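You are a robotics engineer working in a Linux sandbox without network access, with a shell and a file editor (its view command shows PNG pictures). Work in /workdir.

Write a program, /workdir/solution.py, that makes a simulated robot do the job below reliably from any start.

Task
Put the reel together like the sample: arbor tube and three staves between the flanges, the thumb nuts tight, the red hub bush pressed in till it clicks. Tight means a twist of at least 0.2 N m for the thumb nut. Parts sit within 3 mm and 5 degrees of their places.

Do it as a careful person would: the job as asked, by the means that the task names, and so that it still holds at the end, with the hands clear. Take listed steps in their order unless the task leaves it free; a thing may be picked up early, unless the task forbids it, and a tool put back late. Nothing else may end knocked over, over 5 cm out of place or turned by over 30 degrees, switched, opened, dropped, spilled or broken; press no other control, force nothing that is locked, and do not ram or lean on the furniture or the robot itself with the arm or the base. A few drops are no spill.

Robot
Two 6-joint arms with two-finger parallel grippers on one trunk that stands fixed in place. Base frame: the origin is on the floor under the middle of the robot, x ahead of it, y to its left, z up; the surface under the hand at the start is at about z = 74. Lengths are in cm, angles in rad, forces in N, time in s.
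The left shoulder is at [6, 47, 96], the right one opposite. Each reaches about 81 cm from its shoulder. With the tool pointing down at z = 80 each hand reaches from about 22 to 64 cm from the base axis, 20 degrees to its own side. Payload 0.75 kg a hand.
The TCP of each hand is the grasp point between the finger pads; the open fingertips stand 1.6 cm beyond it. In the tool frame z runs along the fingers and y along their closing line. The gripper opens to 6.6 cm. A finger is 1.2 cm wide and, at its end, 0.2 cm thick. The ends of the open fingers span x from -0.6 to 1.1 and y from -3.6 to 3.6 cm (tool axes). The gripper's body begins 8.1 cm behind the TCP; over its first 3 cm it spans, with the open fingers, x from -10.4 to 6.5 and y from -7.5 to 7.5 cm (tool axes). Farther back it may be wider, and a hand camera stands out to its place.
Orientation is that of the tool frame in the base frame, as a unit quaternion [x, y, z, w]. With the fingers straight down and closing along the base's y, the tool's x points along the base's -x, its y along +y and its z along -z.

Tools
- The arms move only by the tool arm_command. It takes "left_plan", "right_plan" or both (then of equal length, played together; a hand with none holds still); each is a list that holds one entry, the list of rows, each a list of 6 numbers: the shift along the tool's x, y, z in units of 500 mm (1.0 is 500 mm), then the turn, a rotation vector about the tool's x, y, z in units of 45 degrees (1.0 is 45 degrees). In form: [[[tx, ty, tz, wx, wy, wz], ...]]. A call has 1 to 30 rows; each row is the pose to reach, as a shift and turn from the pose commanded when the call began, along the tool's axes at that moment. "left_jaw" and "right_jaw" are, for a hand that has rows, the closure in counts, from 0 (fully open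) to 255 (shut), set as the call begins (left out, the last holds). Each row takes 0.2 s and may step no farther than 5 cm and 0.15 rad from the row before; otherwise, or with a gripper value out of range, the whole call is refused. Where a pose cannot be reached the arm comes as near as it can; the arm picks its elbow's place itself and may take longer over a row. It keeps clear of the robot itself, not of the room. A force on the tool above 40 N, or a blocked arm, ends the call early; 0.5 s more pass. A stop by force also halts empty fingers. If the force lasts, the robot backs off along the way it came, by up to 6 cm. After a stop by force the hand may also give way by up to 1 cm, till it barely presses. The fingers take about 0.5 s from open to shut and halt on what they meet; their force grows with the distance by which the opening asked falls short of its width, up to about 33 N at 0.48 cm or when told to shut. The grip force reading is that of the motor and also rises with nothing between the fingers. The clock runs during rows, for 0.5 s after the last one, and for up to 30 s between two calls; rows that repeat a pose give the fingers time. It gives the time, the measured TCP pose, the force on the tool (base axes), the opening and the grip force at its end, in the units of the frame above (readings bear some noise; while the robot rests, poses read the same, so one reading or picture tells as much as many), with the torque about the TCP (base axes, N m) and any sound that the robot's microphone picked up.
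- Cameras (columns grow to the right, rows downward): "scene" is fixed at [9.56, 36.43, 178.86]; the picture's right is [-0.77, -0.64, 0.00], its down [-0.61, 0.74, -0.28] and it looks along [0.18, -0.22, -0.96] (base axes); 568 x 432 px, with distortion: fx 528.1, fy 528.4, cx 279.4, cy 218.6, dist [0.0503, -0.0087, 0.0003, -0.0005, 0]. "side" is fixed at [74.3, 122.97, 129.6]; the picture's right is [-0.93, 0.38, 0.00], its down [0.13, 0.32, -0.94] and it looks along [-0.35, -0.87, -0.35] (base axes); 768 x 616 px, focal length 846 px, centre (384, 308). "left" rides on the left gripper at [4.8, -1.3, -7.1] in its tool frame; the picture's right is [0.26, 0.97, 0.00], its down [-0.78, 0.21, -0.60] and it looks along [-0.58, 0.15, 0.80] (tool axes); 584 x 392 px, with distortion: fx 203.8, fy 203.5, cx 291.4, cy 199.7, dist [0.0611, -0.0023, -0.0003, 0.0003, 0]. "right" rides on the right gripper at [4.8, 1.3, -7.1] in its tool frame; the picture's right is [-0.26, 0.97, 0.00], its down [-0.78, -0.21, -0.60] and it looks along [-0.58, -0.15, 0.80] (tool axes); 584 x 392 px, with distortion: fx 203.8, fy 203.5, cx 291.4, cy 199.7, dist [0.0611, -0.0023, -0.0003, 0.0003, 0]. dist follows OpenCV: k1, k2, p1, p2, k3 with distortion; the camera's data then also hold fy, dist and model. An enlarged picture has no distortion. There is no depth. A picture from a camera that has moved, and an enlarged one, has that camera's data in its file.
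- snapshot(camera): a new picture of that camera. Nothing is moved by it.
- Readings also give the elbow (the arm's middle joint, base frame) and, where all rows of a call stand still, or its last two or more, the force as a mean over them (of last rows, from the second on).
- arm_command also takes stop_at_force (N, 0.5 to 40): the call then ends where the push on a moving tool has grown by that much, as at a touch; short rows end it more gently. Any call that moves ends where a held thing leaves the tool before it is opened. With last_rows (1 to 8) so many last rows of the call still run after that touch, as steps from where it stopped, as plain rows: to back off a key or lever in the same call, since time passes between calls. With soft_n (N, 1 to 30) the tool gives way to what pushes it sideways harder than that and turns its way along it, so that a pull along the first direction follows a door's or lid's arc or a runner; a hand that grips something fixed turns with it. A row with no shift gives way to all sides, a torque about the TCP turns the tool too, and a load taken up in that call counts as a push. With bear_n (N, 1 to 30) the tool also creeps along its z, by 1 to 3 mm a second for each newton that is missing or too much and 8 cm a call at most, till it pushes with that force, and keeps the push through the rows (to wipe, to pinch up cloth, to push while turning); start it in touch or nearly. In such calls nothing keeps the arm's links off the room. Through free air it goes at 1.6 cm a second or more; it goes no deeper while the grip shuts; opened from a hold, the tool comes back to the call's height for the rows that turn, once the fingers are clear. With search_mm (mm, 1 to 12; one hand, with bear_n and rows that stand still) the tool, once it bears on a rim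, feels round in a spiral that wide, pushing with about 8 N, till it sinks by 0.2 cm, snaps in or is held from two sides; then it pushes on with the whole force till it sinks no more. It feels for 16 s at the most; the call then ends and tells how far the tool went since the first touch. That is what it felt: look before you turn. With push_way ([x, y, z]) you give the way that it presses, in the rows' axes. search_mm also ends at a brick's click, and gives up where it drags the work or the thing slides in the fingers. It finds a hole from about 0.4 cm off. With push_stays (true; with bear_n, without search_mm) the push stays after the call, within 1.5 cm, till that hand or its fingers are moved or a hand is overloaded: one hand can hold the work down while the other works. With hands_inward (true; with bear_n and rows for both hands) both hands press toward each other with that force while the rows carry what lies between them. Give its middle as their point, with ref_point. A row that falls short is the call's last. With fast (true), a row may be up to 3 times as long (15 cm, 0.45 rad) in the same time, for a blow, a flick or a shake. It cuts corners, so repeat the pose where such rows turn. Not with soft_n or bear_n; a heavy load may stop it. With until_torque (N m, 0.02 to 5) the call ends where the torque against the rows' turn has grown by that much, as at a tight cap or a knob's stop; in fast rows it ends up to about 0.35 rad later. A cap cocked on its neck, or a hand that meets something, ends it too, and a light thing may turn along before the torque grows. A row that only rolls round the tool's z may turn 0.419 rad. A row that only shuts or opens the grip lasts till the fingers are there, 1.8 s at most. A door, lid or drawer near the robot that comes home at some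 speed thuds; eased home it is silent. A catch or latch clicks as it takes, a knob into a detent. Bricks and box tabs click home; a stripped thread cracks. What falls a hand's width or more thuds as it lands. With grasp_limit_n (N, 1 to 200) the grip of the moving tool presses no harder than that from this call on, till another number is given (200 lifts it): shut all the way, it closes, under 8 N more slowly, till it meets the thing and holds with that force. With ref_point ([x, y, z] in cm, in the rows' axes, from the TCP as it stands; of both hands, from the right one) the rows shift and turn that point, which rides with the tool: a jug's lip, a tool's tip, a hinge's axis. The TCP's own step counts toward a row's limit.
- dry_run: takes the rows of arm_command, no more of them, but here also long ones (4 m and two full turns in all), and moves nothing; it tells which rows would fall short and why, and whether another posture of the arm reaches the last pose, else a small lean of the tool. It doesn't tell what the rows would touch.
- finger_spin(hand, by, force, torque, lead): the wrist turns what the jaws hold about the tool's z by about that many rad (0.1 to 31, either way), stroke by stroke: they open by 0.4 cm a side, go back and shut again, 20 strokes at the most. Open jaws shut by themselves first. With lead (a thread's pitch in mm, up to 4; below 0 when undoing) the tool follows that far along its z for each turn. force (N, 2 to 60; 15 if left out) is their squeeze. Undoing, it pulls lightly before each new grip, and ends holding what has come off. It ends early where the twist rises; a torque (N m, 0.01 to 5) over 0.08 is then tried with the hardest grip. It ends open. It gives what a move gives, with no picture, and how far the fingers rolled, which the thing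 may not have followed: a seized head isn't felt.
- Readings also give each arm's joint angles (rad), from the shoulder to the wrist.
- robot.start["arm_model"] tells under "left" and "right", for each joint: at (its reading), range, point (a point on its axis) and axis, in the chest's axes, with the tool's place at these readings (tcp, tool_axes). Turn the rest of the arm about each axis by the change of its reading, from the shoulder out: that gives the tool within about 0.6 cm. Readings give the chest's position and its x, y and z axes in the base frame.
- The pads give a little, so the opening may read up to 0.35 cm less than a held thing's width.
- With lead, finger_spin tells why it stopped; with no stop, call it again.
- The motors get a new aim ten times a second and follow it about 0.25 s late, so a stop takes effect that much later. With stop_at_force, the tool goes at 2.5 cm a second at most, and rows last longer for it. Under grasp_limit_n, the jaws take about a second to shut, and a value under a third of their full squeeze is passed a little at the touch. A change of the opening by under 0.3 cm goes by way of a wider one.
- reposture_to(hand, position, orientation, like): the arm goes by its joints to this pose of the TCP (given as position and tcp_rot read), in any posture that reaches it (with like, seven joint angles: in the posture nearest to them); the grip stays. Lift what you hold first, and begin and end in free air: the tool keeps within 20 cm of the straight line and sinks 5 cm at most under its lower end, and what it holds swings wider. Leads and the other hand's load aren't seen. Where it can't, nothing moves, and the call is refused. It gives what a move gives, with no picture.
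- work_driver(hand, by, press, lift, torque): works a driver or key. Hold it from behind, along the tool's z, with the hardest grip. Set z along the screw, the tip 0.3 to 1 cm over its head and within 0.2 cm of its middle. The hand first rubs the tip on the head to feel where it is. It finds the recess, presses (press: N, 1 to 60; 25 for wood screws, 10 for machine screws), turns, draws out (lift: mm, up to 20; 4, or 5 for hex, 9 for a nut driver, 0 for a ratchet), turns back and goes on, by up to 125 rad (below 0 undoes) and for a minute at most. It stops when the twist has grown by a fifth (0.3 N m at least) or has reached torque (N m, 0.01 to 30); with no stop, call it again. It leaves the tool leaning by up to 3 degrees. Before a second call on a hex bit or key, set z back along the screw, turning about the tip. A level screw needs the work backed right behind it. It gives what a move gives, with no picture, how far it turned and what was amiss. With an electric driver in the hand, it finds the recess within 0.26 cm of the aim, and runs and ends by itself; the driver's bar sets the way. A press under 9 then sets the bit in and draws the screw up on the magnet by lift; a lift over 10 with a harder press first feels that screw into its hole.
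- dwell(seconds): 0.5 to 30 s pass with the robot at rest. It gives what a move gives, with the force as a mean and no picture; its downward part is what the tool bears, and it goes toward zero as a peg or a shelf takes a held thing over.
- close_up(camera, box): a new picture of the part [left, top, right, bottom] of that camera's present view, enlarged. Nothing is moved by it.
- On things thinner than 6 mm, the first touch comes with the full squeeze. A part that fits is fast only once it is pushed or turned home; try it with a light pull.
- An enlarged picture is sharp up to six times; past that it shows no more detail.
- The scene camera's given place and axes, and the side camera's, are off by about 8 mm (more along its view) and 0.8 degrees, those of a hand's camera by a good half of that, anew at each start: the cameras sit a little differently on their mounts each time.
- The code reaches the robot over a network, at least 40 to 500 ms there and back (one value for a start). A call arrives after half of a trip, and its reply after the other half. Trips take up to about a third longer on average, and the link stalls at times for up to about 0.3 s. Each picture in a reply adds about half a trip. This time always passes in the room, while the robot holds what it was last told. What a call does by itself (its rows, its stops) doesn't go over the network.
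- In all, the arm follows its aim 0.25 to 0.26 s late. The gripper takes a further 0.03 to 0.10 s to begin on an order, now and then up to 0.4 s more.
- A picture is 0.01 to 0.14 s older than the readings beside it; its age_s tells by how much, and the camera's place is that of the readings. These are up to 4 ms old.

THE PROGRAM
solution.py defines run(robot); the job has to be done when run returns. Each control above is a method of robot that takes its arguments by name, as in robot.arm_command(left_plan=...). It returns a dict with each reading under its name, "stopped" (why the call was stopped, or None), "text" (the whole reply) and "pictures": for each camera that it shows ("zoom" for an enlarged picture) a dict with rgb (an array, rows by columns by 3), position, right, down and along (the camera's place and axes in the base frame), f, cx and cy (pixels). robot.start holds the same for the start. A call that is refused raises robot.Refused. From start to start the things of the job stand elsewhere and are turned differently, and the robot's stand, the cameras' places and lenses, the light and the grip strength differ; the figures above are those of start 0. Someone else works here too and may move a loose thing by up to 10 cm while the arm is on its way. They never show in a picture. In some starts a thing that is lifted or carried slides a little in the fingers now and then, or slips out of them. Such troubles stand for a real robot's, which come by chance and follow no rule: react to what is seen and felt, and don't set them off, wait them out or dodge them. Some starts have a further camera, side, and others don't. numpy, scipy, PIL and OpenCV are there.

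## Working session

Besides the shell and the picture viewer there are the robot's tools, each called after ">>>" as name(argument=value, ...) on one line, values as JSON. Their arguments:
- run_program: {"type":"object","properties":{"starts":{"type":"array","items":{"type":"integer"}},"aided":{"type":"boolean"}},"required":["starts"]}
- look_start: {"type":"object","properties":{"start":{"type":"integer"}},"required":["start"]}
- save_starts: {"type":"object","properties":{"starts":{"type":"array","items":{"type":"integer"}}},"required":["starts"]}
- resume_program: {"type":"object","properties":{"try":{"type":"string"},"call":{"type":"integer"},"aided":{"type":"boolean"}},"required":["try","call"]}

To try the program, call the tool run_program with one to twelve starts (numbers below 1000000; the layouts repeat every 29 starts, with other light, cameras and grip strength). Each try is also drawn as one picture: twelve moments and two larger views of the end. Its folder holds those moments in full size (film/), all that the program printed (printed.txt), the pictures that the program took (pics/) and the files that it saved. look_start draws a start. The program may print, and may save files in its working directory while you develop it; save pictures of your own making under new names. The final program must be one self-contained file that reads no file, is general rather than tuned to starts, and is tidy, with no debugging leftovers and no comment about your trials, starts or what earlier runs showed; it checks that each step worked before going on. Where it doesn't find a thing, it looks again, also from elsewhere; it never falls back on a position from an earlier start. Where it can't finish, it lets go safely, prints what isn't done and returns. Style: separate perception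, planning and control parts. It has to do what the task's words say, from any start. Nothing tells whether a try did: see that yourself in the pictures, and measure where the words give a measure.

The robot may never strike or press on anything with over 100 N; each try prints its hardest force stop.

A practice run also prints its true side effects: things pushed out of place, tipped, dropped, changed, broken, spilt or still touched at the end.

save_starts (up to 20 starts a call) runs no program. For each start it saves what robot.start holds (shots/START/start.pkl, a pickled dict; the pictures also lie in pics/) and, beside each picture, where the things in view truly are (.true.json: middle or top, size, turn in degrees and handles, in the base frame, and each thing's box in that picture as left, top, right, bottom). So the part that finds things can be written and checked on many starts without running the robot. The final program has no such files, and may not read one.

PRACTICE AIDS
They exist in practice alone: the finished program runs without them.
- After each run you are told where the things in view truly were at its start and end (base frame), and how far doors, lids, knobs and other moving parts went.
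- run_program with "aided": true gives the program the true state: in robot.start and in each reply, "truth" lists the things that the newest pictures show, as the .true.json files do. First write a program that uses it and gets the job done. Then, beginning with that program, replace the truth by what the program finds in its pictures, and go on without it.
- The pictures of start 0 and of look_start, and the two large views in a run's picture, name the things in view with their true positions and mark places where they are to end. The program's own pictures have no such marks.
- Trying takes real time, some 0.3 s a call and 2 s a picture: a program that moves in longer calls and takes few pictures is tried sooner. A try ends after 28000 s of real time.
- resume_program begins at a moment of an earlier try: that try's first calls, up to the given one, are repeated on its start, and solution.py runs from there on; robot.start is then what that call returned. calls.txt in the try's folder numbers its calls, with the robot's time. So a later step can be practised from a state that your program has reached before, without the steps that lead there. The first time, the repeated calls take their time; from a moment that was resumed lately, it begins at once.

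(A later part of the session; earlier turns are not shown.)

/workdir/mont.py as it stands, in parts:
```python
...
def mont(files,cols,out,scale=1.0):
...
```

```bash
cd /workdir && cat src/f_sight.py src/e_finding.py
```

```text
from e_finding import *
# ======================================================================
# Perception: the cameras and the state of the bench
# ======================================================================


def cover_fingers(picture, arm):
    covered = picture.covered.astype(np.uint8)
    for points in both_fingers(FINGER_WEDGE, arm.opening) + both_fingers(FINGER_ROOT, arm.opening):
        corners = cv2.convexHull(np.rint(picture.pixels_of(apply(arm.tool, points))).astype(np.int32))
        cv2.fillConvexPoly(covered, corners, 1)
        cv2.polylines(covered, [corners], True, 1, 4 + int(picture.f / 100))
    picture.covered = covered > 0


class Camera:
    def __init__(self, robot, name):
        self.robot, self.name = robot, name
        lens = robot.start["pictures"][name]
        self.first = Picture(lens)
        self.bulge = lens.get("dist", [0])[0]
        self.offset = np.zeros(3)

    def place(self):
        return shifted(self.first.given, self.offset)

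    def shoot(self, spot=None, radius=0.0):
        """A picture of the whole view, or an enlarged one of a ball around a spot."""
        lens = self.first
        low, high = np.zeros(2), lens.size.astype(float)
        if spot is not None:
            point = apply(inv(self.place()), spot)
            flat = point[:2] / max(point[2], 1.0)
            half = np.minimum(lens.f * radius / max(point[2], 1.0) * lens.size / lens.size[1], lens.size / 2)
            middle = np.clip(lens.centre + lens.f * flat * (1 + self.bulge * flat @ flat), half, lens.size - half)
            low, high = np.ceil(middle - half), np.floor(middle + half)
        return self.developed(Picture(self.robot.close_up(camera=self.name, box=[*low, *high])["pictures"]["zoom"]))

    def developed(self, picture):
        picture.pose = self.place()
        return picture


class HandCamera(Camera):
    """A hand's camera.  It also calibrates its own mount and the joint offsets of its arm."""

    def __init__(self, robot, arm):
        super().__init__(robot, arm.side)
        self.arm = arm
        self.given_mount = self.mount = inv(arm.read) @ self.first.given
        self.fixes = []

    def place(self):
        return self.arm.tool @ self.mount

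    def developed(self, picture):
        self.arm.refine(picture.given @ inv(self.given_mount))
        picture.pose = self.place()
        cover_fingers(picture, self.arm)
        return picture

    def finger_sighting(self, mount):
        picture = self.shoot()
        picture.covered[:] = False
        return Sighting(picture, [mount], Fingers(self.arm.opening), [])

    def calibrate_mount(self):
        """Finds where the camera sits from the outline of the fingers, at two openings."""
        mount = Unknown(self.given_mount, 0.8, 0.006)
        sightings = []
        for opening in (3.0, FULL_OPENING):
            self.arm.set_opening(opening)
            sightings.append(self.finger_sighting(mount))
        seek(sightings[1:], mount, 40, reaches=(22, 14, 8, 4))
        fit(sightings, (8, 4, 3))
        if support(sightings) < 0.5:
            raise Trouble(f"the {self.name} camera does not make out its fingers")
        self.mount = mount.value

    def take_fix(self, flange):
        """Notes the camera's true pose relative to the bare lower flange; tells whether that worked."""
        spot = flange[:3, 3] + 3 * UP
        picture = self.shoot(spot, 14 + 0.15 * norm(spot - self.place()[:3, 3]))
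        place = Unknown(picture.pose, 1.5, 0.06)
        sighting = Sighting(picture, [place], LOWER, [Unknown(flange)])
        score = seek([sighting], place, 0.25 * picture.f, reaches=(20, 14, 8, 5, 3))
        show(picture, [sighting], f"fix {score:.2f} {place.doubt()[3:].max():.4f} {place.change().round(2)}")
        if score < 0.65:
            return False
        spread = 0.25 * place.covariance + np.diag(np.repeat([0.04, 0.0015], 3) ** 2)
        self.fixes.append((self.arm.joints, inv(flange) @ place.value, np.linalg.inv(np.linalg.cholesky(spread))))
        return True

    def calibrate_arm(self, flange, doubt):
        """Fits the arm's offsets to the fixes; returns the flange's pose that goes with them."""
        linkage, first = self.arm.linkage, self.fixes[0][0]
        spreads = np.r_[[0.04] * 6, [0.35] * 3, doubt, doubt, doubt / 50]

        def adopt(values):
            linkage.offsets, linkage.base = values[:6], values[6:9]
            return flange @ upright(values[9], values[10], 0, values[11])

        def residuals(values):
            moved = adopt(values)
            misses = [weights @ gap(inv(moved @ seen) @ linkage.forward(joints) @ self.mount, np.eye(4))
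                      for joints, seen, weights in self.fixes]
            drift = gap(linkage.forward(first), self.arm.nominal.forward(first))[:3] / 0.5
            return np.r_[np.concatenate(misses), drift, values / spreads]

        result = least_squares(residuals, np.zeros(12), loss="soft_l1", f_scale=2.0, x_scale="jac")
        say("  rms", result.fun[:-15].reshape(-1, 6).std(0).round(1))
        return adopt(result.x)


class Bench:
    """What is known of the parts and the table."""

    def __init__(self):
        self.reel, self.parts, self.table = None, [], None

    def all_parts(self, but=None):
        return [part for part in [self.reel] + self.parts if part is not but and part.grip is None]

    def of_shape(self, shape):
        return [part for part in self.parts if part.shape is shape]

    def seated(self, shape=None):
        return [part for part in self.parts if part.seat is not None and shape in (None, part.shape)]

    def move_reel(self, place):
        self.reel.pose = upright(*place[:3, 3], yaw_of(place))
        for part in self.seated():
            part.pose = self.reel.pose @ part.seat

    def from_edge(self, point):
        return cv2.pointPolygonTest(self.table, (float(point[0]), float(point[1])), True)

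    def free_seats(self, shape):
        taken = [part.seat[:2, 3] for part in self.seated(shape)]
        return [seat for seat in SEATS[shape] if all(norm(seat[:2, 3] - other) > 2 for other in taken)]

    def missing(self, shape):
        return len(SEATS[shape]) - len(self.of_shape(shape))

    def find_table(self, overview):
        rim = cv2.convexHull(cv2.findNonZero(filled_hull(Colours(overview).table).astype(np.uint8)))[:, 0]
        self.table = np.array([overview.point_at(pixel, TABLE)[:2] for pixel in rim], np.float32)

    def find_reel(self, camera, overview):
        """Looks for the lower flange, with what is on it by now; tells whether it was seen."""
        if self.seated():
            with contextlib.suppress(Trouble):
                self.view_reel(camera.shoot(self.reel.centre, 22), doubt=12, twist=math.pi)
                self.view_reel(camera.shoot(self.reel.centre + 6 * UP, 12), doubt=1, twist=math.pi)
                return True
            return False
        found = find(camera, overview, LOWER, 1, [])
        self.reel = found[0] if found else self.reel
        return bool(found)

    def find_parts(self, camera, overview):
        """Looks for the missing parts on the table, then on the flanges; tells whether all are known now."""
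        for part in self.seated():
            if not part.fast:
                self.check_seat(camera.shoot(self.reel.centre + 5 * UP, 14), part, part.seat)
        for shape in (UPPER, BUSH, TUBE, STAVE, NUT):
            if self.missing(shape):
                self.parts += find(camera, overview, shape, self.missing(shape), self.all_parts())
        for shape in filter(self.missing, SEATS):
            for seat in self.free_seats(shape):
                if self.missing(shape):
                    self.parts.append(Part(shape, self.reel.pose @ seat))
                    self.check_seat(camera.shoot(self.reel.centre + 5 * UP, 14), self.parts[-1], seat)
            tops = [apply(self.reel.pose, UP * PLATE)] * (not self.seated(UPPER))
            for top in tops + [apply(part.pose, UP * PLATE) for part in self.of_shape(UPPER)]:
                if self.missing(shape):
                    self.parts += find_on(camera, top, shape, self.all_parts())
        return not any(map(self.missing, SEATS))

    def refresh(self, picture, part, doubt=2.0):
        """Corrects the pose of a loose part from a picture; tells whether it was there."""
        sighting = resting_sighting(picture, part.shape, part.pose)
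        near = [other for other in self.all_parts(part) if norm(other.centre - part.centre) < 25]
        seek([sighting] + bystanders(picture, near), sighting.place[0], doubt * picture.pixels_per_cm(part.centre),
             fan(UP, doubt / 10 if part.shape.period or not part.standing else 0, 0.05))
        score = likeness(sighting, Colours(picture))
        show(picture, [sighting], f"refresh {part.shape.name} {score:.2f} {sighting.place[0].change().round(2)}")
        if score > 0.52:
            part.pose = settled(sighting, 0.8)
        return score > 0.52

    def reel_sightings(self, picture, link):
        camera = [Unknown(picture.pose)]
        return [Sighting(picture, camera, LOWER, [link])] + [
            Sighting(picture, camera, part.shape, [link, Unknown(part.seat, (0.05, 0.05, 0.02), (0.003, 0.003, 0.01))])
            for part in self.seated()]

    def view_reel(self, picture, doubt=2.0, twist=0.1, in_front=()):
        """Measures the reel, with some parts in front of it; returns its pose as this camera sees it."""
        link = Unknown(self.reel.pose, (doubt, doubt, 0.35), (0.005, 0.005, 0.02 + twist))
        sightings = self.reel_sightings(picture, link) + bystanders(picture, in_front)
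        seek(sightings, link, doubt * picture.pixels_per_cm(self.reel.centre), starts=2)
        score = seek(sightings, link, 2, fan(UP, twist, 0.035), (6, 3), 2 + int(twist))
        show(picture, sightings, f"reel {score:.2f} {link.change().round(3)} sd {link.doubt().round(3)} {[round(s.agreement(), 2) for s in sightings if s.used]}")
        if score < 0.5:
            raise Trouble("the reel is not where it was")
        foot = link.value[:3, 3]
        level = np.clip(foot[2], TABLE - 0.4, TABLE + 0.5)
        self.move_reel(pose(picture.point_at(picture.pixels_of(foot), level), link.value[:3, :3]))
        return link.value

    def fit_on_reel(self, picture, shape, reel_pose, place):
        """A sighting of a shape, fitted from a place on the reel; the second of its poses is that of its middle."""
        reel, middle, leeway = Unknown(reel_pose, 0.3, 0.01), pose(shape.middle), SEAT_LEEWAY[shape]
        others = self.reel_sightings(picture, reel)
        link = Unknown(place @ middle, (leeway.aside / 3, leeway.aside / 3, 0.3), (0.02, 0.02, 0.1 if shape.period else 0))
        own = Sighting(picture, others[0].camera, shape, [reel, link, Unknown(inv(middle))])
        fit(others + [own], (10, 6, 4, 3))
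        return own

    def check_seat(self, picture, part, seat, **doubts):
        """Books a part as seated, as loose where it sits askew, or as missing where it is not there."""
        leeway = SEAT_LEEWAY[part.shape]
        part.seat, part.pose = None, self.reel.pose @ seat
        reel = self.view_reel(picture, in_front=[part], **doubts)
        guesses = [seat @ upright(0, 0, height, yaw) for height in np.arange(0, leeway.above, 0.65)
                   for yaw in (np.linspace(-0.3, 0.3, 7) if part.shape is STAVE else [0])]
        own = max((self.fit_on_reel(picture, part.shape, reel, guess) for guess in guesses), key=lambda s: merit([s]))
        middle = own.place[1]
        off = np.maximum(np.abs(gap(middle.value, seat @ pose(part.shape.middle))) - middle.doubt(), 0)
        show(picture, [own], f"seat {part.shape.name} {own.agreement():.2f} {gap(middle.value, seat @ pose(part.shape.middle)).round(3)} sd {middle.doubt().round(3)}")
        part.pose = chained(own.place)
        if own.agreement() < 0.55:
            self.parts.remove(part)
        elif norm(off[:2]) < leeway.aside and off[2] < leeway.above and norm(off[3:]) < leeway.turn:
            part.seat = seat


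def view_grip(picture, part, slip):
    """Corrects how a part sits in a hand, where it may have slid by about so much."""
    tool = part.hand.tool
    cover_fingers(picture, part.hand)
    link = Unknown(tool @ pose(PINCH), (slip, 0.1, slip), (0.02, slip / 2, 0.05 if part.shape.period else 0))
    sighting = Sighting(picture, [Unknown(picture.pose)], part.shape, [link, Unknown(pose(-PINCH) @ part.grip)])
    score = seek([sighting], link, 70 * slip, fan((0, 1, 0), slip, 0.04))
    show(picture, [sighting], f"grip {score:.2f} {link.change().round(3)} sd {link.doubt().round(3)}")
    if score > 0.4:
        part.grip = inv(tool) @ chained(sighting.place)
    part.pose = tool @ part.grip
from d_hand import *
# ======================================================================
# Perception: finding parts
# ======================================================================


class Part:
    """A part and what is known of it: it lies loose, is in a hand (grip) or is on the reel (seat)."""

    def __init__(self, shape, place):
        self.shape, self.pose = shape, place
        self.hand = self.grip = self.seat = None
        self.fast = False

    @property
    def centre(self):
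        return apply(self.pose, self.shape.middle)

    @property
    def standing(self):
        return (abs(self.pose[2, 2]) if self.shape.reversible else self.pose[2, 2]) > 0.95

    @property
    def loose(self):
        return self.grip is None and self.seat is None


class Colours:
    """Masks of the pixels that may show the table and each material."""

    def __init__(self, picture):
        red, green, blue = np.moveaxis(picture.tones, 2, 0)
        greenness, warmth = green - (red + blue) / 2, red - blue
        greenish = (greenness > 0.04) & (green > red + 0.03) & (np.abs(warmth) < 0.15)
        if greenish.sum() < 100:
            greenish = ~picture.covered
        warmth = warmth - np.clip(np.median(warmth[greenish]), -0.1, 0.1)
        light = green - np.median(green[greenish])
        self.table = (greenness > 0.55 * np.median(greenness[greenish])) & (np.abs(warmth) < 0.1) & (light > -0.6)
        ruddy = (red - green > 0.2) & (red - green > 2.2 * (green - blue))
        warm = (warmth > 0.14) & ~ruddy
        masks = {"red": ruddy, "wood": warm & (light > -0.3), "black": (light < -0.28) & ~warm & ~ruddy,
                 "card": warm & (red - green > 0.06), "brass": warm | ((light > 0.2) & ~self.table & ~ruddy)}
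        self.masks = {name: mask & ~picture.covered for name, mask in masks.items()}


def opened(mask, size):
    size = max(int(size), 1) | 1
    return cv2.morphologyEx(mask.astype(np.uint8), cv2.MORPH_OPEN,
                            cv2.getStructuringElement(cv2.MORPH_ELLIPSE, (size, size))) > 0


def filled_hull(mask):
    """The convex hull of a mask's large patches."""
    _, labels, stats, _ = cv2.connectedComponentsWithStats(opened(mask, 7).astype(np.uint8))
    result = np.zeros(mask.shape, np.uint8)
    if len(stats) > 1:
        large = 1 + np.flatnonzero(stats[1:, -1] > 0.2 * stats[1:, -1].max())
        cv2.fillConvexPoly(result, cv2.convexHull(cv2.findNonZero(np.isin(labels, large).astype(np.uint8))), 1)
    return result > 0


def share_in(mask, picture, pixels):
    column, row = np.rint(pixels[picture.shows(pixels, 0)]).astype(int).T
    return mask[row, column].sum() / (len(row) + 1)


def likeness(sighting, colours):
    """How well edges and colour bear out a fitted shape, from 0 to 1."""
    if len(sighting.miss) < 12:
        return 0.0
    pixels, across = sighting.outline(sighting.in_camera())
    rim = (sighting.edges[:, 10] > 0) & (sighting.edges[:, 12] == MATERIALS.index(sighting.shape.material))
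    coloured = share_in(colours.masks[sighting.shape.material], sighting.picture, (pixels - 2.5 * across)[rim])
    return support([sighting]) * min(1.0, coloured / 0.6)


def bystanders(picture, parts):
    """Sightings that only serve to hide what lies behind them."""
    return [Sighting(picture, [Unknown(picture.pose)], part.shape, [Unknown(part.pose)], used=False) for part in parts]


def resting_sighting(picture, shape, place, rise=0.3):
    """A sighting of a part that may slide and turn; unless it stands on the table, it may lie askew too."""
    foot = pose(apply(place, shape.middle))
    turns = shape.period or abs(place[2, 2]) < 0.99
    tip = 0.004 if place[2, 2] > 0.999 and place[2, 3] < TABLE + 0.6 else 0.06
    slide_link = Unknown(foot, (2, 2, rise), (tip, tip, 0.3 if turns else 0))
    return Sighting(picture, [Unknown(picture.pose)], shape, [slide_link, Unknown(inv(foot) @ place)])


def resting_poses(shape, tilts, level):
    """Poses of a part on a level face, at the given tilts and all yaws that differ."""
    step = math.radians(8 if shape.period else 15)
    return [shape.resting(UP * level, yaw, tilt) for tilt in tilts for yaw in
            np.arange(0, (shape.period or step / 2) if tilt % 180 == 0 else math.pi * (2 - shape.reversible), step)]


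def best_match(picture, shape, spot, stances, others):
    """Likeness and pose of the best fit of a shape near a spot, over its ways to rest."""
    radius = picture.pixels_per_cm(spot) * np.clip(0.6 * shape.radius, 2.0, 4.0)
    around = bystanders(picture, [part for part in others if norm(part.centre - spot) < part.shape.radius + 14])
    trials = []
    for stance in stances:
        middle = apply(stance, shape.middle)
        place = shifted(stance, picture.point_at(picture.pixels_of(spot), middle[2]) - middle)
        sighting = resting_sighting(picture, shape, place, 0.008 * norm(picture.pose[:3, 3] - spot))
        if traced([sighting]):
            trials.append((*best_shifts([sighting], radius, 1)[0], sighting))
    best, colours = (0.0, None), Colours(picture)
    for _, shift, sighting in sorted(trials, key=lambda trial: -trial[0])[:3]:
        slide([sighting], free_links([sighting]), shift)
        fit([sighting] + around, (9, 5, 3))
        best = max(best, (likeness(sighting, colours), settled(sighting)), key=lambda match: match[0])
    return best


def identify(picture, shape, spot, level, others):
    """Likeness and pose of a part near a spot: standing if that fits well, else lying in any way."""
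    best = (0.0, None)
    for tilt in shape.tilts:
        score, place = best_match(picture, shape, spot, resting_poses(shape, [tilt], level), others)
        if score > best[0] + 0.02:
            best = (score, place)
        if best[0] > 0.8 and not tilt:
            break
    return best


def settled(sighting, leeway=0.0):
    """The fitted pose of a resting part, moved along the line of sight to within a leeway of its proper height."""
    link, picture = sighting.place[0], sighting.picture
    height = link.guess[2, 3] + np.clip(link.change()[2], -leeway, leeway)
    middle = picture.point_at(picture.pixels_of(link.value[:3, 3]), height)
    turn = link.value[:3, :3] if tilt_of(link.value) > 0.04 else rot(UP * yaw_of(link.value))
    return pose(middle, turn) @ sighting.place[1].value


def erase(mask, picture, part):
    corners = cv2.convexHull(np.clip(picture.pixels_of(apply(part.pose, part.shape.hull)), -5000, 5000).astype(np.int32))
    cv2.fillConvexPoly(mask, corners, 0)
    cv2.polylines(mask, [corners], True, 0, 5)


def within_reach(picture):
    """A mask of the pixels that show the table's level where an arm may get to."""
    rays = picture.rays(np.dstack(np.meshgrid(*map(np.arange, picture.size)))) @ picture.pose[:3, :3].T
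    spots = picture.pose[:2, 3] + rays[..., :2] * (TABLE - picture.pose[2, 3]) / np.minimum(rays[..., 2:], -0.01)
    return np.linalg.norm(np.abs(spots) - SHOULDER, axis=2) < FARTHEST


def discs(colours, scale):
    """A mask for each large wooden disc in a picture."""
    wood = opened(~opened(~opened(colours.masks["wood"], 1.5 * scale), 7 * scale), 7 * scale)
    count, labels = cv2.connectedComponents(wood.astype(np.uint8))
    return [cv2.dilate((labels == label).astype(np.uint8), np.ones((5, 5))) > 0 for label in range(1, count)
            if colours.table[labels == label].mean() < 0.2]


def find(camera, overview, shape, count, known):
    """Up to so many parts of a shape, other than the known ones, that a camera shows on the table."""
    colours = Colours(overview)
    scale = overview.f / (overview.pose[2, 3] - TABLE)
    mask = colours.masks[shape.material] & filled_hull(colours.table) & within_reach(overview)
    for disc in discs(colours, scale):
        is_sample = (colours.masks["red"] & disc).sum() > 6 * scale ** 2
        if is_sample or shape.material in ("card", "brass"):
            mask &= ~disc
    mask = mask.astype(np.float32)
    for part in known:
        erase(mask, overview, part)
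    found = {}
    for _ in range(count + 5):
        density = cv2.GaussianBlur(mask, (0, 0), 0.45 * shape.radius * scale)
        sure = [part for part, score in found.items() if score > 0.7]
        if len(sure) == count or density.max() < 0.04:
            break
        pixel = np.unravel_index(density.argmax(), density.shape)[::-1]
        cv2.circle(mask, tuple(map(int, pixel)), int(max(0.8 * shape.radius, 2) * scale), 0, -1)
        spot = overview.point_at(pixel, TABLE + (1 if shape.material == "wood" else shape.height / 2))
        picture = camera.shoot(spot, max(shape.radius + 5, 9))
        score, place = identify(picture, shape, spot, TABLE, known + sure)
        if score > (0.7 if shape.material == "wood" else 0.52):
            part = Part(shape, place)
            if all(norm(part.centre - other.centre) > 2 for other in found):
                found[part] = score - 0.1 * (not part.standing)
                erase(mask, overview, part)
        say('find', shape.name, spot.round(), round(score, 2), place is not None and round(tilt_of(place), 2))
    return sorted(found, key=found.get, reverse=True)[:count]


def find_on(camera, middle, shape, known):
    """A part of a shape that has come to lie on the flange whose top has the given middle, as a list."""
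    picture, cell = camera.shoot(middle, 14), 0.2
    steps = np.arange(-10, 10.01, cell)
    points = middle + np.array([(x, y, 0.03) for x in steps for y in steps])
    pixels = picture.pixels_of(points)
    bare = picture.shows(pixels) & (np.linalg.norm(points - middle, axis=1) < LOWER.radius)
    for part in known:
        bare &= ~part.shape.hides(apply(inv(part.pose), picture.pose[:3, 3]), apply(inv(part.pose), points))
    bare = cv2.erode(bare.reshape(len(steps), -1).astype(np.uint8), np.ones((3, 3))) > 0
    if not bare.any():
        return []
    tones = picture.sample(pixels.reshape(*bare.shape, 2))
    odd = (bare * np.clip(contrast(tones - np.median(tones[bare], axis=0)) - 0.12, 0, 0.3)).astype(np.float32)
    for _ in range(4):
        peak = cv2.GaussianBlur(odd, (0, 0), 0.45 * shape.radius / cell).argmax()
        cv2.circle(odd, divmod(int(peak), len(steps))[::-1], int(2.2 / cell), 0, -1)
        spot = points[peak] + UP
        score, place = identify(camera.shoot(spot, shape.radius + 6), shape, spot, middle[2], known)
        say('find_on', shape.name, spot.round(), round(score, 2))
        if score > 0.58:
            return [Part(shape, place)]
    return []
```

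```bash
cd /workdir && cat dev/devkit.py dev/off.py dev/ck.py; ./L runs/031_start24 | sed -n '/^\[21[0-9]\]/,/^\[262\]/p' | head -30
```

```text
import pickle, base64, zlib, traceback
np.set_printoptions(precision=3,suppress=True,linewidth=200)
class _D: n=0; k=0; log=[]; notes=[]; last=None; truth=None
def say(*a):
    _D.log.append('[%d] '%_D.n+' '.join(str(x) for x in a))
def note(kind,**k): _D.notes.append((kind,_D.n,k))
def show(picture,sightings,text=''):
    sc=2
    im=cv2.resize(picture.rgb[...,::-1],None,fx=sc,fy=sc,interpolation=cv2.INTER_CUBIC)
    for s in sightings:
        if s.picture is picture and len(s.edges):
            px,_=s.outline(s.in_camera())
            ok=np.abs(s.miss)<1.3*s.tolerance() if len(s.miss)==len(px) else None
            for i,p in enumerate(px):
                if abs(p).max()<3000: cv2.circle(im,tuple((((p+0.5)*sc-0.5)*8).round().astype(int).tolist()),10,(255,255,0) if ok is None else (0,255,0) if ok[i] else (255,0,255),-1,cv2.LINE_AA,3)
    _D.k+=1; cv2.putText(im,'%d %s'%(_D.k,text[:40]),(4,24),0,0.9,(0,0,255),2)
    cv2.imwrite('v%03d.jpg'%_D.k,im); say('v%d'%_D.k,text)
    note('pic',k=_D.k,png=cv2.imencode('.png',picture.rgb)[1],pose=picture.pose,f=picture.f,centre=picture.centre,covered=np.packbits(picture.covered),text=text,
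         things=[(getattr(s.shape,'name','fingers'),chained(s.place),np.linalg.multi_dot([np.eye(4),np.eye(4)]+[l.guess for l in s.place]),s.used) for s in sightings])
class Spy:
    def __init__(s,r): s.r=r; s.start=r.start; s.Refused=r.Refused
    def __getstate__(s): return {}
    def __getattr__(s,name):
        if name.startswith('_') or name=='r': raise AttributeError(name)
        def call(**k):
            _D.n+=1; r=getattr(s.r,name)(**k); _D.last=r
            if r.get('truth'): _D.truth=r['truth']
            if r.get('stopped'): say('STOP',name,r['stopped'])
            ex={a:b for a,b in r.items() if not a.startswith(('left_','right_','chest','pictures','text','truth','time_s','stopped','stops so','left joints','right joints'))}
            if ex and name!='close_up': say('EXTRA',name,ex)
            return r
        return call
def truth(*names):
    if not _D.truth: return
    say('  TRUE',*['%s %s %s %s;'%(t['name'].split()[-1 if 'flange' not in t['name'] else 0],t['centre'],t['yaw'],t.get('tilt') or '') for t in _D.truth or [] if not names or any(n in t['name'] for n in names)])
_SH=dict(LOWER=LOWER,UPPER=UPPER,TUBE=TUBE,STAVE=STAVE,NUT=NUT,BUSH=BUSH)
def _names(): return {**_SH,**{k:v for k,v in globals().items() if isinstance(v,type) and v.__module__==Job.__module__}}
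class _P(pickle.Pickler):
    def persistent_id(s,o):
        if isinstance(o,Spy): return 'robot'
        if isinstance(o,(Shape,type)):
            for k,v in _names().items():
                if v is o: return k
def checkpoint(job,name):
    for c in [job.scene,*job.cameras.values()]: c.first.rgb=c.first.tones=c.first.covered=None
    a=job.right; job.robot.dwell(seconds=0.5)
    with open('ck_%d.pkl'%_D.n,'wb') as f: _P(f).dump(job)
    say('CHECKPOINT',name)
def restore(robot):
    import io
    class U(pickle.Unpickler):
        def persistent_load(s,k): return robot if k=='robot' else _names()[k]
    _D.n=RESUME_AT
    return U(io.BytesIO(zlib.decompress(base64.b64decode(RESUME)))).load()
def run(robot):
    robot=Spy(robot)
    try: main(robot, restore(robot) if 'RESUME' in globals() else None)
    except Exception: say(traceback.format_exc())
    open('log.txt','w').write('\n'.join(_D.log)+'\n'); pickle.dump(_D.notes,open('notes.pkl','wb'))
def print(*a): pass
from viz import *; from g_planning import *; import pickle,glob,builtins
builtins.say=lambda*a:print(*a); builtins.note=lambda*a,**k:None
SHOWN=[]
def _show(p,S,t=''): SHOWN.append((p,list(S),t))
builtins.show=_show
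SHAPES={s.name:s for s in(LOWER,UPPER,TUBE,STAVE,NUT,BUSH)}
def rundir(d=None):
    return sorted(glob.glob('/workdir/runs/%s*'%(d or '')))[-1]
def notes(d=None): return pickle.load(open(rundir(d)+'/notes.pkl','rb'))
def picture(k):
    P=k['pose']; p=Picture(dict(rgb=cv2.imdecode(k['png'],1),f=k['f'],cx=k['centre'][0]+.5,cy=k['centre'][1]+.5,position=P[:3,3],right=P[:3,0],down=P[:3,1],along=P[:3,2]))
    p.covered=np.unpackbits(k['covered'])[:p.covered.size].reshape(p.covered.shape)>0; p.things=k['things']; p.text=k['text']; p.k=k['k']; return p
def pics(d=None): return {k['k']:k for kind,n,k in notes(d) if kind=='pic'}
def sights(p):
    S=[Sighting(p,[Unknown(p.pose)],SHAPES[n],[Unknown(T)]) for n,T,G,u in p.things]; fit(S,(3,)); return S
def crop(p,S,c,r,size=600,gamma=.6,text=None):
    q=p.pixels_of(c); h=r*p.pixels_per_cm(c); s=size/(2*h)
    M=np.array([[s,0,size/2-s*q[0]],[0,s,size/2-s*q[1]]]); im=cv2.warpAffine((255*(p.rgb[...,::-1]/255.)**gamma).astype(np.uint8),M,(size,size),flags=cv2.INTER_CUBIC)
    for x in S:
        if x.picture is p and len(x.edges):
            px,_=x.outline(x.in_camera()); ok=np.abs(x.miss)<1.3*x.tolerance() if len(x.miss)==len(px) else np.zeros(len(px),bool)
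            for a,o in zip(px*s+M[:,2],ok): cv2.circle(im,tuple((a*8).round().astype(int).tolist()),12,(0,255,0) if o else (255,0,255),-1,cv2.LINE_AA,3)
    if text: cv2.putText(im,text,(4,16),0,0.5,(0,255,255),1)
    return im
if __name__=='__main__':
    # off.py RUN radius k... : crops around the origin of the last thing
    P=pics(sys.argv[1].strip('-')); ims=[]
    for k in sys.argv[3:]:
        p=picture(P[int(k)]); ims.append(crop(p,sights(p),p.things[-1][1][:3,3],float(sys.argv[2]),text=k))
    mont(ims,min(len(ims),2 if len(ims)<5 else 3),'/workdir/view/a.png',1 if len(ims)<5 else .7)
import sys; sys.path+=['/workdir/dev']
from off import *
import i_job,pickle
from i_job import *
def load(f):
    class U(pickle.Unpickler):
        def persistent_load(s,k): return None if k=='robot' else getattr(i_job,k)
    return U(open(f,'rb')).load()
[211] v57 refresh stave 0.80 [ 0. 0.03 0.07 -0. 0. -0. ]
[211] grasp miss [-0.01 0.03 0.04]
[212] width 1.98 2.05 26.4
[214] DROP ('stave', 2)
[215] EXTRA arm_command {'heard': 'thud'}
[216] TROUBLE the stave has slipped out
[217] CHECKPOINT 6 True
[223] v58 reel 0.92 [ 0.067 0.061 0.258 0. -0.007 -0.008] [0.97, 0.89, 0.84, 0.91]
[224] v59 reel 0.93 [-0.018 -0.021 0.16 -0. -0.009 -0. ] [0.94, 0.92, 0.93, 0.95]
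[225] find upper flange [51. 23. 75.] 0.94 0.0
[226] find hub bush [33. 7. 75.] 0.92 0.0
[227] find stave [ 49. -26. 77.] 0.87 1.59
[228] find thumb nut [ 32. -31. 75.] 0.78 0.0
[229] find thumb nut [ 43. -24. 75.] 0.79 0.0
[230] find thumb nut [ 42. -32. 75.] 0.79 0.0
[230] STOCK [('ange', 42.2, -9.0, 74.9, 0.0), ('ange', 50.5, 23.4, 74.4, 0.0), ('bush', 33.0, 7.1, 75.2, 0.0), ('tave', 48.1, -27.0, 76.0, 1.59), (' nut', 43.0, -24.4, 75
[230] TRUE lower [41.8, -8.8, 78.6] -115.0 ; tube [41.9, -8.8, 78.1] -75.0 ; upper [50.0, 23.2, 75.3] -74.0 ; stave [48.1, -26.6, 75.6] 26.0 90; stave [45.9, -10.8, 77.9]
[230] move stave 1.59 1.57 [ 46. -44. 76.] 6.0
[232] v60 refresh stave 0.45 [ 0.22 0.12 -0.11 0.11 0.04 0.01]
[232] TROUBLE the stave is not where it was
[233] CHECKPOINT 6 True
[239] v61 reel 0.91 [ 0.017 0.013 -0.124 -0. -0.007 -0. ] [0.97, 0.85, 0.82, 0.85]
[240] v62 reel 0.93 [-0.015 -0.011 0.119 -0. -0.009 0. ] [0.94, 0.91, 0.94, 0.95]
[241] find upper flange [51. 23. 75.] 0.94 0.0
[242] find hub bush [33. 7. 75.] 0.92 0.0
[243] find stave [ 49. -26. 77.] 0.87 1.59
[244] find thumb nut [ 32. -31. 75.] 0.78 0.0
[245] find thumb nut [ 43. -24. 75.] 0.8 0.0
[246] find thumb nut [ 42. -32. 75.] 0.81 0.0
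[246] STOCK [('ange', 42.2, -9.0, 74.9, 0.0), ('ange', 50.5, 23.4, 74.4, 0.0), ('bush', 33.0, 7.1, 75.2, 0.0), ('tave', 48.1, -27.0, 76.0, 1.59), (' nut', 42.3, -31.3, 75
```

```bash
cd /workdir && for s in 21 23 24 25 26 28; do echo == $s; ./L runs/031_start$s | grep -B2 "not where it was" | grep -E "refresh|reel " ; done; cat V
```

```text
== 21
[110] v32 refresh stave 0.01 [ 0.74 0.59 0.02 0. 0. -0.07]
[211] v63 refresh stave 0.41 [-0.39 -0.31 0.12 0.12 -0.01 -0.04]
[227] v66 refresh stave 0.36 [ 1.99 -0.49 -0.11 -0.02 -0.01 -0.03]
[245] v69 refresh stave 0.47 [-0.32 -0.31 0.13 0.12 -0. -0.04]
[261] v72 refresh stave 0.34 [-0.17 -0.43 0.43 -0.03 0. 0.26]
== 23
[171] v40 refresh stave 0.00 [ 0.06 0.61 -0. -0. 0. 0.03]
== 24
[232] v60 refresh stave 0.45 [ 0.22 0.12 -0.11 0.11 0.04 0.01]
[248] v63 refresh stave 0.53 [ 2.88 1.56 -0.33 0.08 0.02 0.06]
[256] v64 refresh stave 0.41 [0.19 0.3 0.05 0.02 0.01 0.05]
[272] v67 refresh stave 0.51 [-2.34 -1.19 0.04 0.01 0.02 0.04]
[288] v70 refresh stave 0.52 [ 2.73 1.43 -0.16 0.1 0.02 0.06]
[304] v73 refresh stave 0.43 [1.9 0.95 0.05 0.09 0.03 0.07]
[320] v76 refresh stave 0.50 [-2.26 -1.29 0.1 0.04 0.03 0.06]
[336] v79 refresh stave 0.52 [ 2.75 1.44 -0.27 0.1 0.01 0.06]
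[339] v80 refresh stave 0.41 [0.35 0.45 0.03 0.01 0. 0.05]
== 25
[310] v76 refresh stave 0.24 [-0.11 0.33 0.07 0.01 0.1 0.03]
[333] v79 refresh stave 0.42 [-0.2 1.15 0.09 0.01 0.11 0.02]
[356] v82 refresh stave 0.00 [ 0.08 -3.37 -0.19 -0.02 0.05 0.12]
[379] v85 refresh stave 0.24 [-0.13 0.32 0.07 0.01 0.1 0.02]
[402] v88 refresh stave 0.00 [ 0.27 -3.47 -0.18 -0.02 0.05 0.11]
[425] v91 refresh stave 0.24 [0.02 0.32 0.08 0.01 0.1 0.03]
[448] v94 refresh stave 0.00 [-0.02 -3.29 -0.24 -0.01 0.04 0.1 ]
[472] v97 refresh stave 0.19 [ 0.12 0.06 -0. -0. 0.01 0. ]
== 26
[66] v15 refresh stave 0.01 [ 1.11 -2.06 0.04 -0. -0. -0.13]
== 28
[258] v82 refresh stave 0.00 [-1.05 0.82 -0.01 0. 0. 0.14]
[638] v163 refresh thumb nut 0.05 [-0.07 -1.19 -0.03 -0.01 -0. 0.12]
[659] v170 refresh thumb nut 0.13 [-0.53 -0.62 -0.06 -0.04 -0. 0.18]
[680] v177 refresh thumb nut 0.07 [-0.59 -1.28 -0.09 -0.04 -0. 0.01]
[701] v184 refresh thumb nut 0.13 [-0.5 -0.57 -0.03 -0.03 -0. 0.19]
#!/usr/bin/env python
import sys,glob; sys.path.append('/workdir'); from mont import mont; import cv2
a=sys.argv[1:]; d=a.pop(0) if a[0].startswith('runs') else sorted(glob.glob('/workdir/runs/*'))[-1]
n=len(a); cols=1 if n==1 else 2 if n<=6 else 3
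mont([cv2.imread('%s/v%03d.jpg'%(d,int(k))) for k in a],cols,'/workdir/view/a.png',{1:1,2:.55,3:.4}[cols])
```

```bash
cd /workdir && cat > /tmp/m.py <<'E'
import sys; sys.path.append('/workdir'); from mont import mont; import cv2
L=[a.split(':') for a in sys.argv[1:]]
n=len(L); cols=1 if n==1 else 2 if n<=4 else 3
mont([cv2.imread('/workdir/runs/%s_start%s/v%03d.jpg'%(a,s,int(k))) for a,s,k in L],cols,'/workdir/view/a.png',{1:1,2:.6,3:.45}[cols])
E
cp /tmp/m.py dev/mm.py; python dev/mm.py 031:21:63 031:21:66 031:24:60 031:24:63 031:24:67 031:25:76 031:25:82 031:25:97 031:28:163
```

```text
(no output)
```

View /workdir/view/a.png

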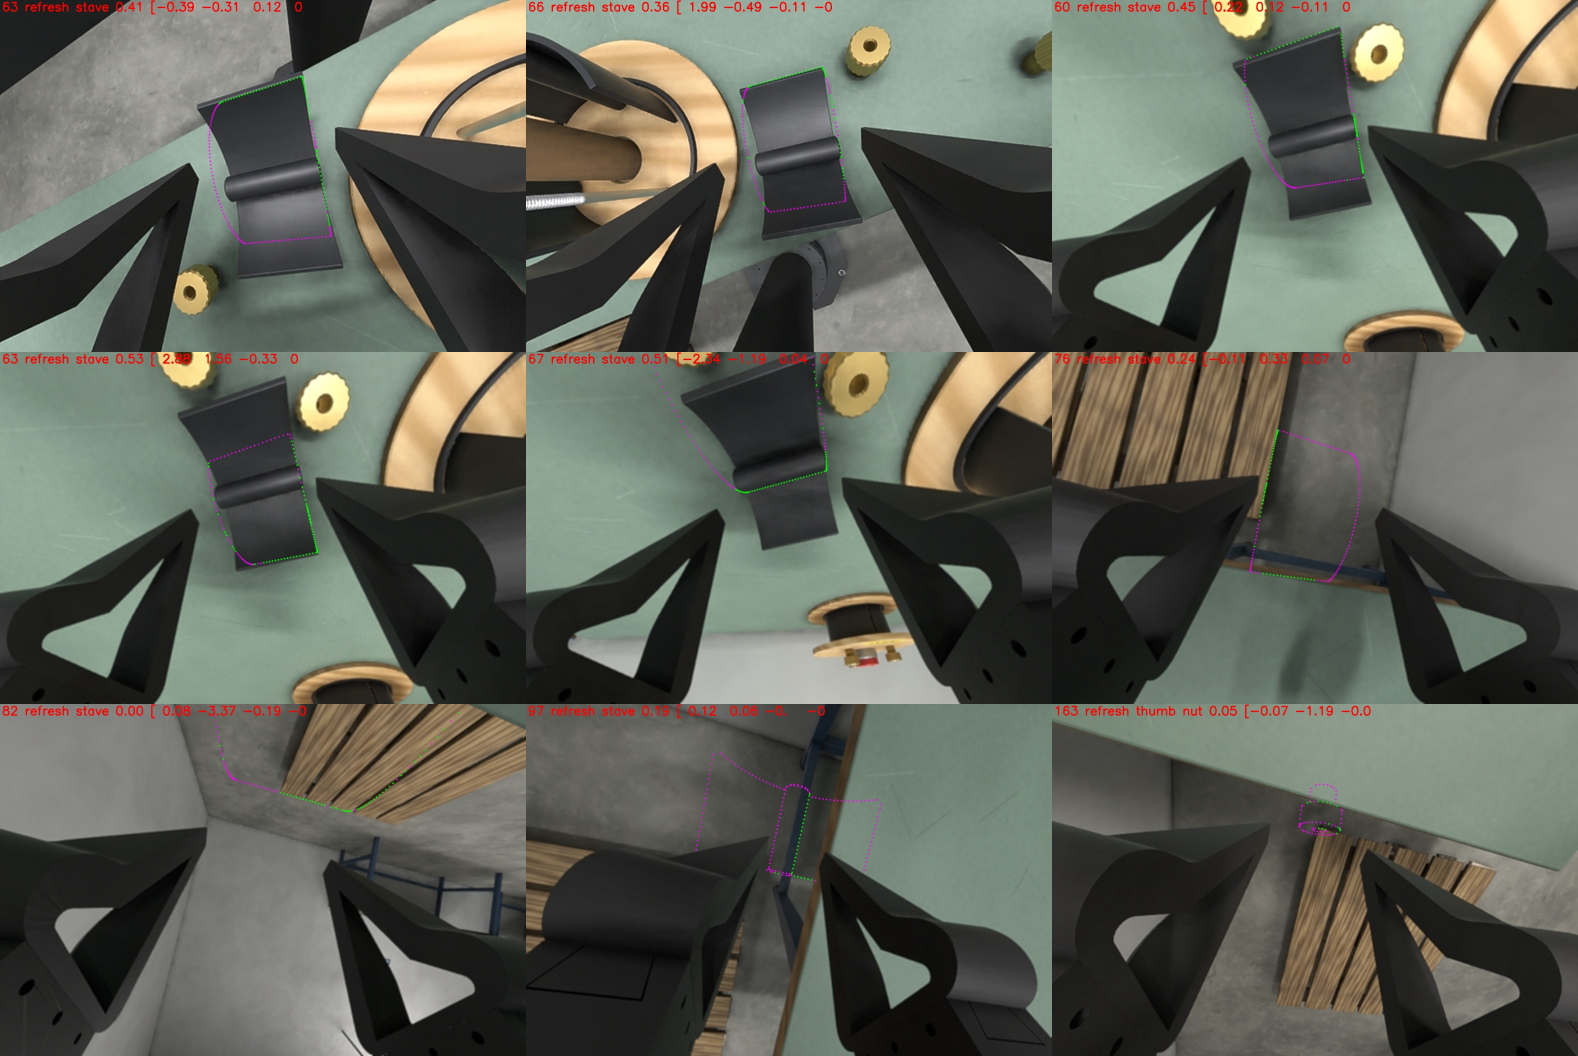

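```bash
cd /workdir && ./L runs/031_start26 | sed -n '/^\[318\]/,/^\[392\]/p' | grep -v find | cut -c1-200; ./L runs/031_start27 | sed -n '/^\[419\]/,/^\[447\]/p' | grep -v find | cut -c1-160;  ./L runs/031_start27 | sed -n '/^\[562\]/,/^\[575\]/p' | grep -v find | cut -c1-160
```

```text
[318] STOCK [('ange', 36.3, -6.8, 74.0, 0.0), ('bush', 24.1, 19.9, 75.2, 0.0), (' nut', 23.0, -21.4, 75.2, 0.0), (' nut', 22.0, -14.1, 75.2, 0.0), (' nut', 37.9, -12.4, 8
[318] TRUE lower [35.9, -6.9, 78.6] -85.0 ; tube [36.0, -6.9, 78.1] -81.0 ; upper [36.0, -6.9, 82.1] -85.0 ; stave [40.6, -6.4, 77.9] 5.0 ; stave [33.2, -3.1, 77.9] 125.0
[318] move thumb nut 1.19 0.0 [ 46. -28. 74.] 2.6
[320] v91 refresh thumb nut 0.76 [ 0.24 -0.03 0.43 -0.01 0.01 0. ]
[323] v92 refresh thumb nut 0.83 [-0.05 0.03 0.15 -0. 0.01 0.01]
[324] grasp miss [-0.05 0.02 0.05]
[325] width 2.45 2.6 30.2
[329] v93 grip 0.74 [-0.008 0.003 0.085 0.002 0.021 -0. ]
[334] v94 refresh thumb nut 0.87 [ 0.02 0.03 0.19 -0. -0. -0. ]
[337] v95 refresh thumb nut 0.83 [-0.03 -0.35 0.11 -0. 0. 0. ]
[340] v96 refresh thumb nut 0.86 [ 0.03 -0.01 0.08 0. 0. -0. ]
[341] grasp miss [ 0. -0.08 -0.15]
[342] width 2.48 2.55 29.5
[343] STOP arm_command stopped in row 6 (right hand): the held thing left the tool; the commanded pose is now the measured one
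[343] TROUBLE the right arm stopped in row 6 (right hand): the held thing left the tool; the commanded pose is now the measured one
[344] CHECKPOINT 4 True
[345] sync right True [-0.08 -0.08 -0.02 -0. 0. 0. ]
[351] v97 reel 0.88 [-0.181 -0.015 -0.875 -0.007 -0.001 -0.001] [0.82, 0.94, 0.0, 0.0, 0.0, 0.79]
[352] v98 reel 0.90 [-0.123 -0.066 -0.997 -0.004 0.013 2.095] [0.93, 0.91, 0.0, 0.0, 0.0, 0.81]
[356] STOCK [('ange', 36.3, -6.8, 74.0, 0.0), ('bush', 24.1, 19.9, 75.2, 0.0), (' nut', 23.0, -21.4, 75.2, 0.0), (' nut', 21.9, -14.1, 75.2, 0.0), (' nut', 45.3, -27.4, 7
[356] TRUE lower [35.9, -6.9, 78.6] -85.0 ; tube [36.0, -6.9, 78.1] -81.0 ; upper [36.0, -6.9, 82.1] -85.0 ; stave [40.6, -6.4, 77.9] 5.0 ; stave [33.2, -3.1, 77.9] 125.0
[358] v99 refresh thumb nut 0.85 [-0.06 -0.36 0.09 0. 0. -0. ]
[361] v100 refresh thumb nut 0.83 [0.06 0.01 0.1 0. 0. 0. ]
[362] grasp miss [ 0.05 -0.03 -0.03]
[363] width 2.44 2.55 29.7
[364] STOP arm_command stopped in row 6 (right hand): the held thing left the tool; the commanded pose is now the measured one
[364] TROUBLE the right arm stopped in row 6 (right hand): the held thing left the tool; the commanded pose is now the measured one
[365] CHECKPOINT 4 True
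[366] sync right True [-0.03 -0.11 0.02 -0. 0. 0. ]
[372] v101 reel 0.88 [ 0.074 0.159 -0.877 0.003 0.006 -0.003] [0.82, 0.95, 0.0, 0.0, 0.0, 0.74]
[373] v102 reel 0.91 [ 0.002 0.136 -0.993 0.013 -0.003 2.097] [0.94, 0.92, 0.0, 0.0, 0.0, 0.82]
[377] STOCK [('ange', 36.3, -6.8, 74.0, 0.0), ('bush', 24.1, 19.9, 75.2, 0.0), (' nut', 23.0, -21.4, 75.2, 0.0), (' nut', 21.9, -14.0, 75.2, 0.0), (' nut', 45.3, -27.4, 7
[377] TRUE lower [35.9, -6.9, 78.6] -85.0 ; tube [36.0, -6.9, 78.1] -81.0 ; upper [36.0, -6.9, 82.1] -85.0 ; stave [40.6, -6.4, 77.9] 5.0 ; stave [33.2, -3.1, 77.9] 125.0
[379] v103 refresh thumb nut 0.84 [-0.04 -0.33 0.11 -0. 0. 0. ]
[382] v104 refresh thumb nut 0.86 [ 0.05 -0.03 0.11 0. 0. -0. ]
[385] grasp miss [-0.01 0.04 0.01]
[386] width 2.45 2.55 29.7
[390] v105 grip 0.81 [ 0.107 0.021 0.004 0.003 -0.004 -0. ]
[390] v106 reel 0.85 [ 0.035 -0.11 0.541 -0.001 0. 0.012] [0.82, 0.89, 0.0, 0.0, 0.0, 0.86]
[392] v107 grip 0.82 [ 0.015 0.004 -0.03 0.002 -0. -0. ]
[419] STOCK [('ange', 33.6, -4.9, 75.0, 0.0), (' nut', 30.9, -9.1, 83.6, 0.02), ('bush', 35.5, 21.9, 75.2, 0.0), (' nut', 38.8, -16.8, 75.2, 0.0), (' nut', 42.9
[419] TRUE lower [34.1, -5.1, 78.6] -95.0 ; tube [34.1, -5.0, 78.1] 175.0 179; upper [34.1, -4.9, 82.1] -95.0 ; stave [32.2, -0.8, 77.9] 115.0 ; stave [31.5, -8
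[419] move thumb nut 0.0 0.0 [ 36. -24. 74.] 2.6
[421] v110 refresh thumb nut 0.87 [0.39 0.09 0.17 0. 0. 0. ]
[424] v111 refresh thumb nut 0.85 [ 0.02 -0.02 0.02 0. 0. 0. ]
[426] grasp miss [-0.01 0.03 -0. ]
[427] width 2.47 2.6 21.0
[431] v112 grip 0.82 [-0.142 0.006 0.041 0.003 -0.006 0. ]
[436] v113 refresh thumb nut 0.76 [ 0.11 -0. 0.03 -0. 0. 0. ]
[438] v114 refresh thumb nut 0.82 [ 0.02 0.01 0.04 -0. -0. -0. ]
[441] v115 refresh thumb nut 0.85 [ 0. -0.04 0.07 -0. -0. -0. ]
[443] grasp miss [-0.02 -0.04 -0.03]
[444] width 2.53 2.55 20.6
[446] STOP arm_command stopped in row 11 (right hand): the held thing left the tool; the commanded pose is now the measured one
[446] EXTRA arm_command {'heard': 'thud'}
[446] TROUBLE the right arm stopped in row 11 (right hand): the held thing left the tool; the commanded pose is now the measured one
[447] CHECKPOINT 4 True
[562] CHECKPOINT 4 False
[562] move thumb nut 1.19 1.57 [ 47. -26. 75.] 2.6
[564] v142 refresh thumb nut 0.81 [ 0.15 0.15 0.18 0.01 -0.02 0.01]
[567] v143 refresh thumb nut 0.86 [-0.03 0. 0.05 0.01 -0.02 -0. ]
[570] grasp miss [-0.05 0.01 0.02]
[571] width 2.43 2.6 20.9
[572] TROUBLE the thumb nut has slipped out
[573] CHECKPOINT 4 True
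[574] STOP arm_command stopped in row 1 (right hand): the held thing left the tool; the commanded pose is now the measured one
[574] TROUBLE the right arm stopped in row 1 (right hand): the held thing left the tool; the commanded pose is now the measured one
[575] CHECKPOINT 4 True
```

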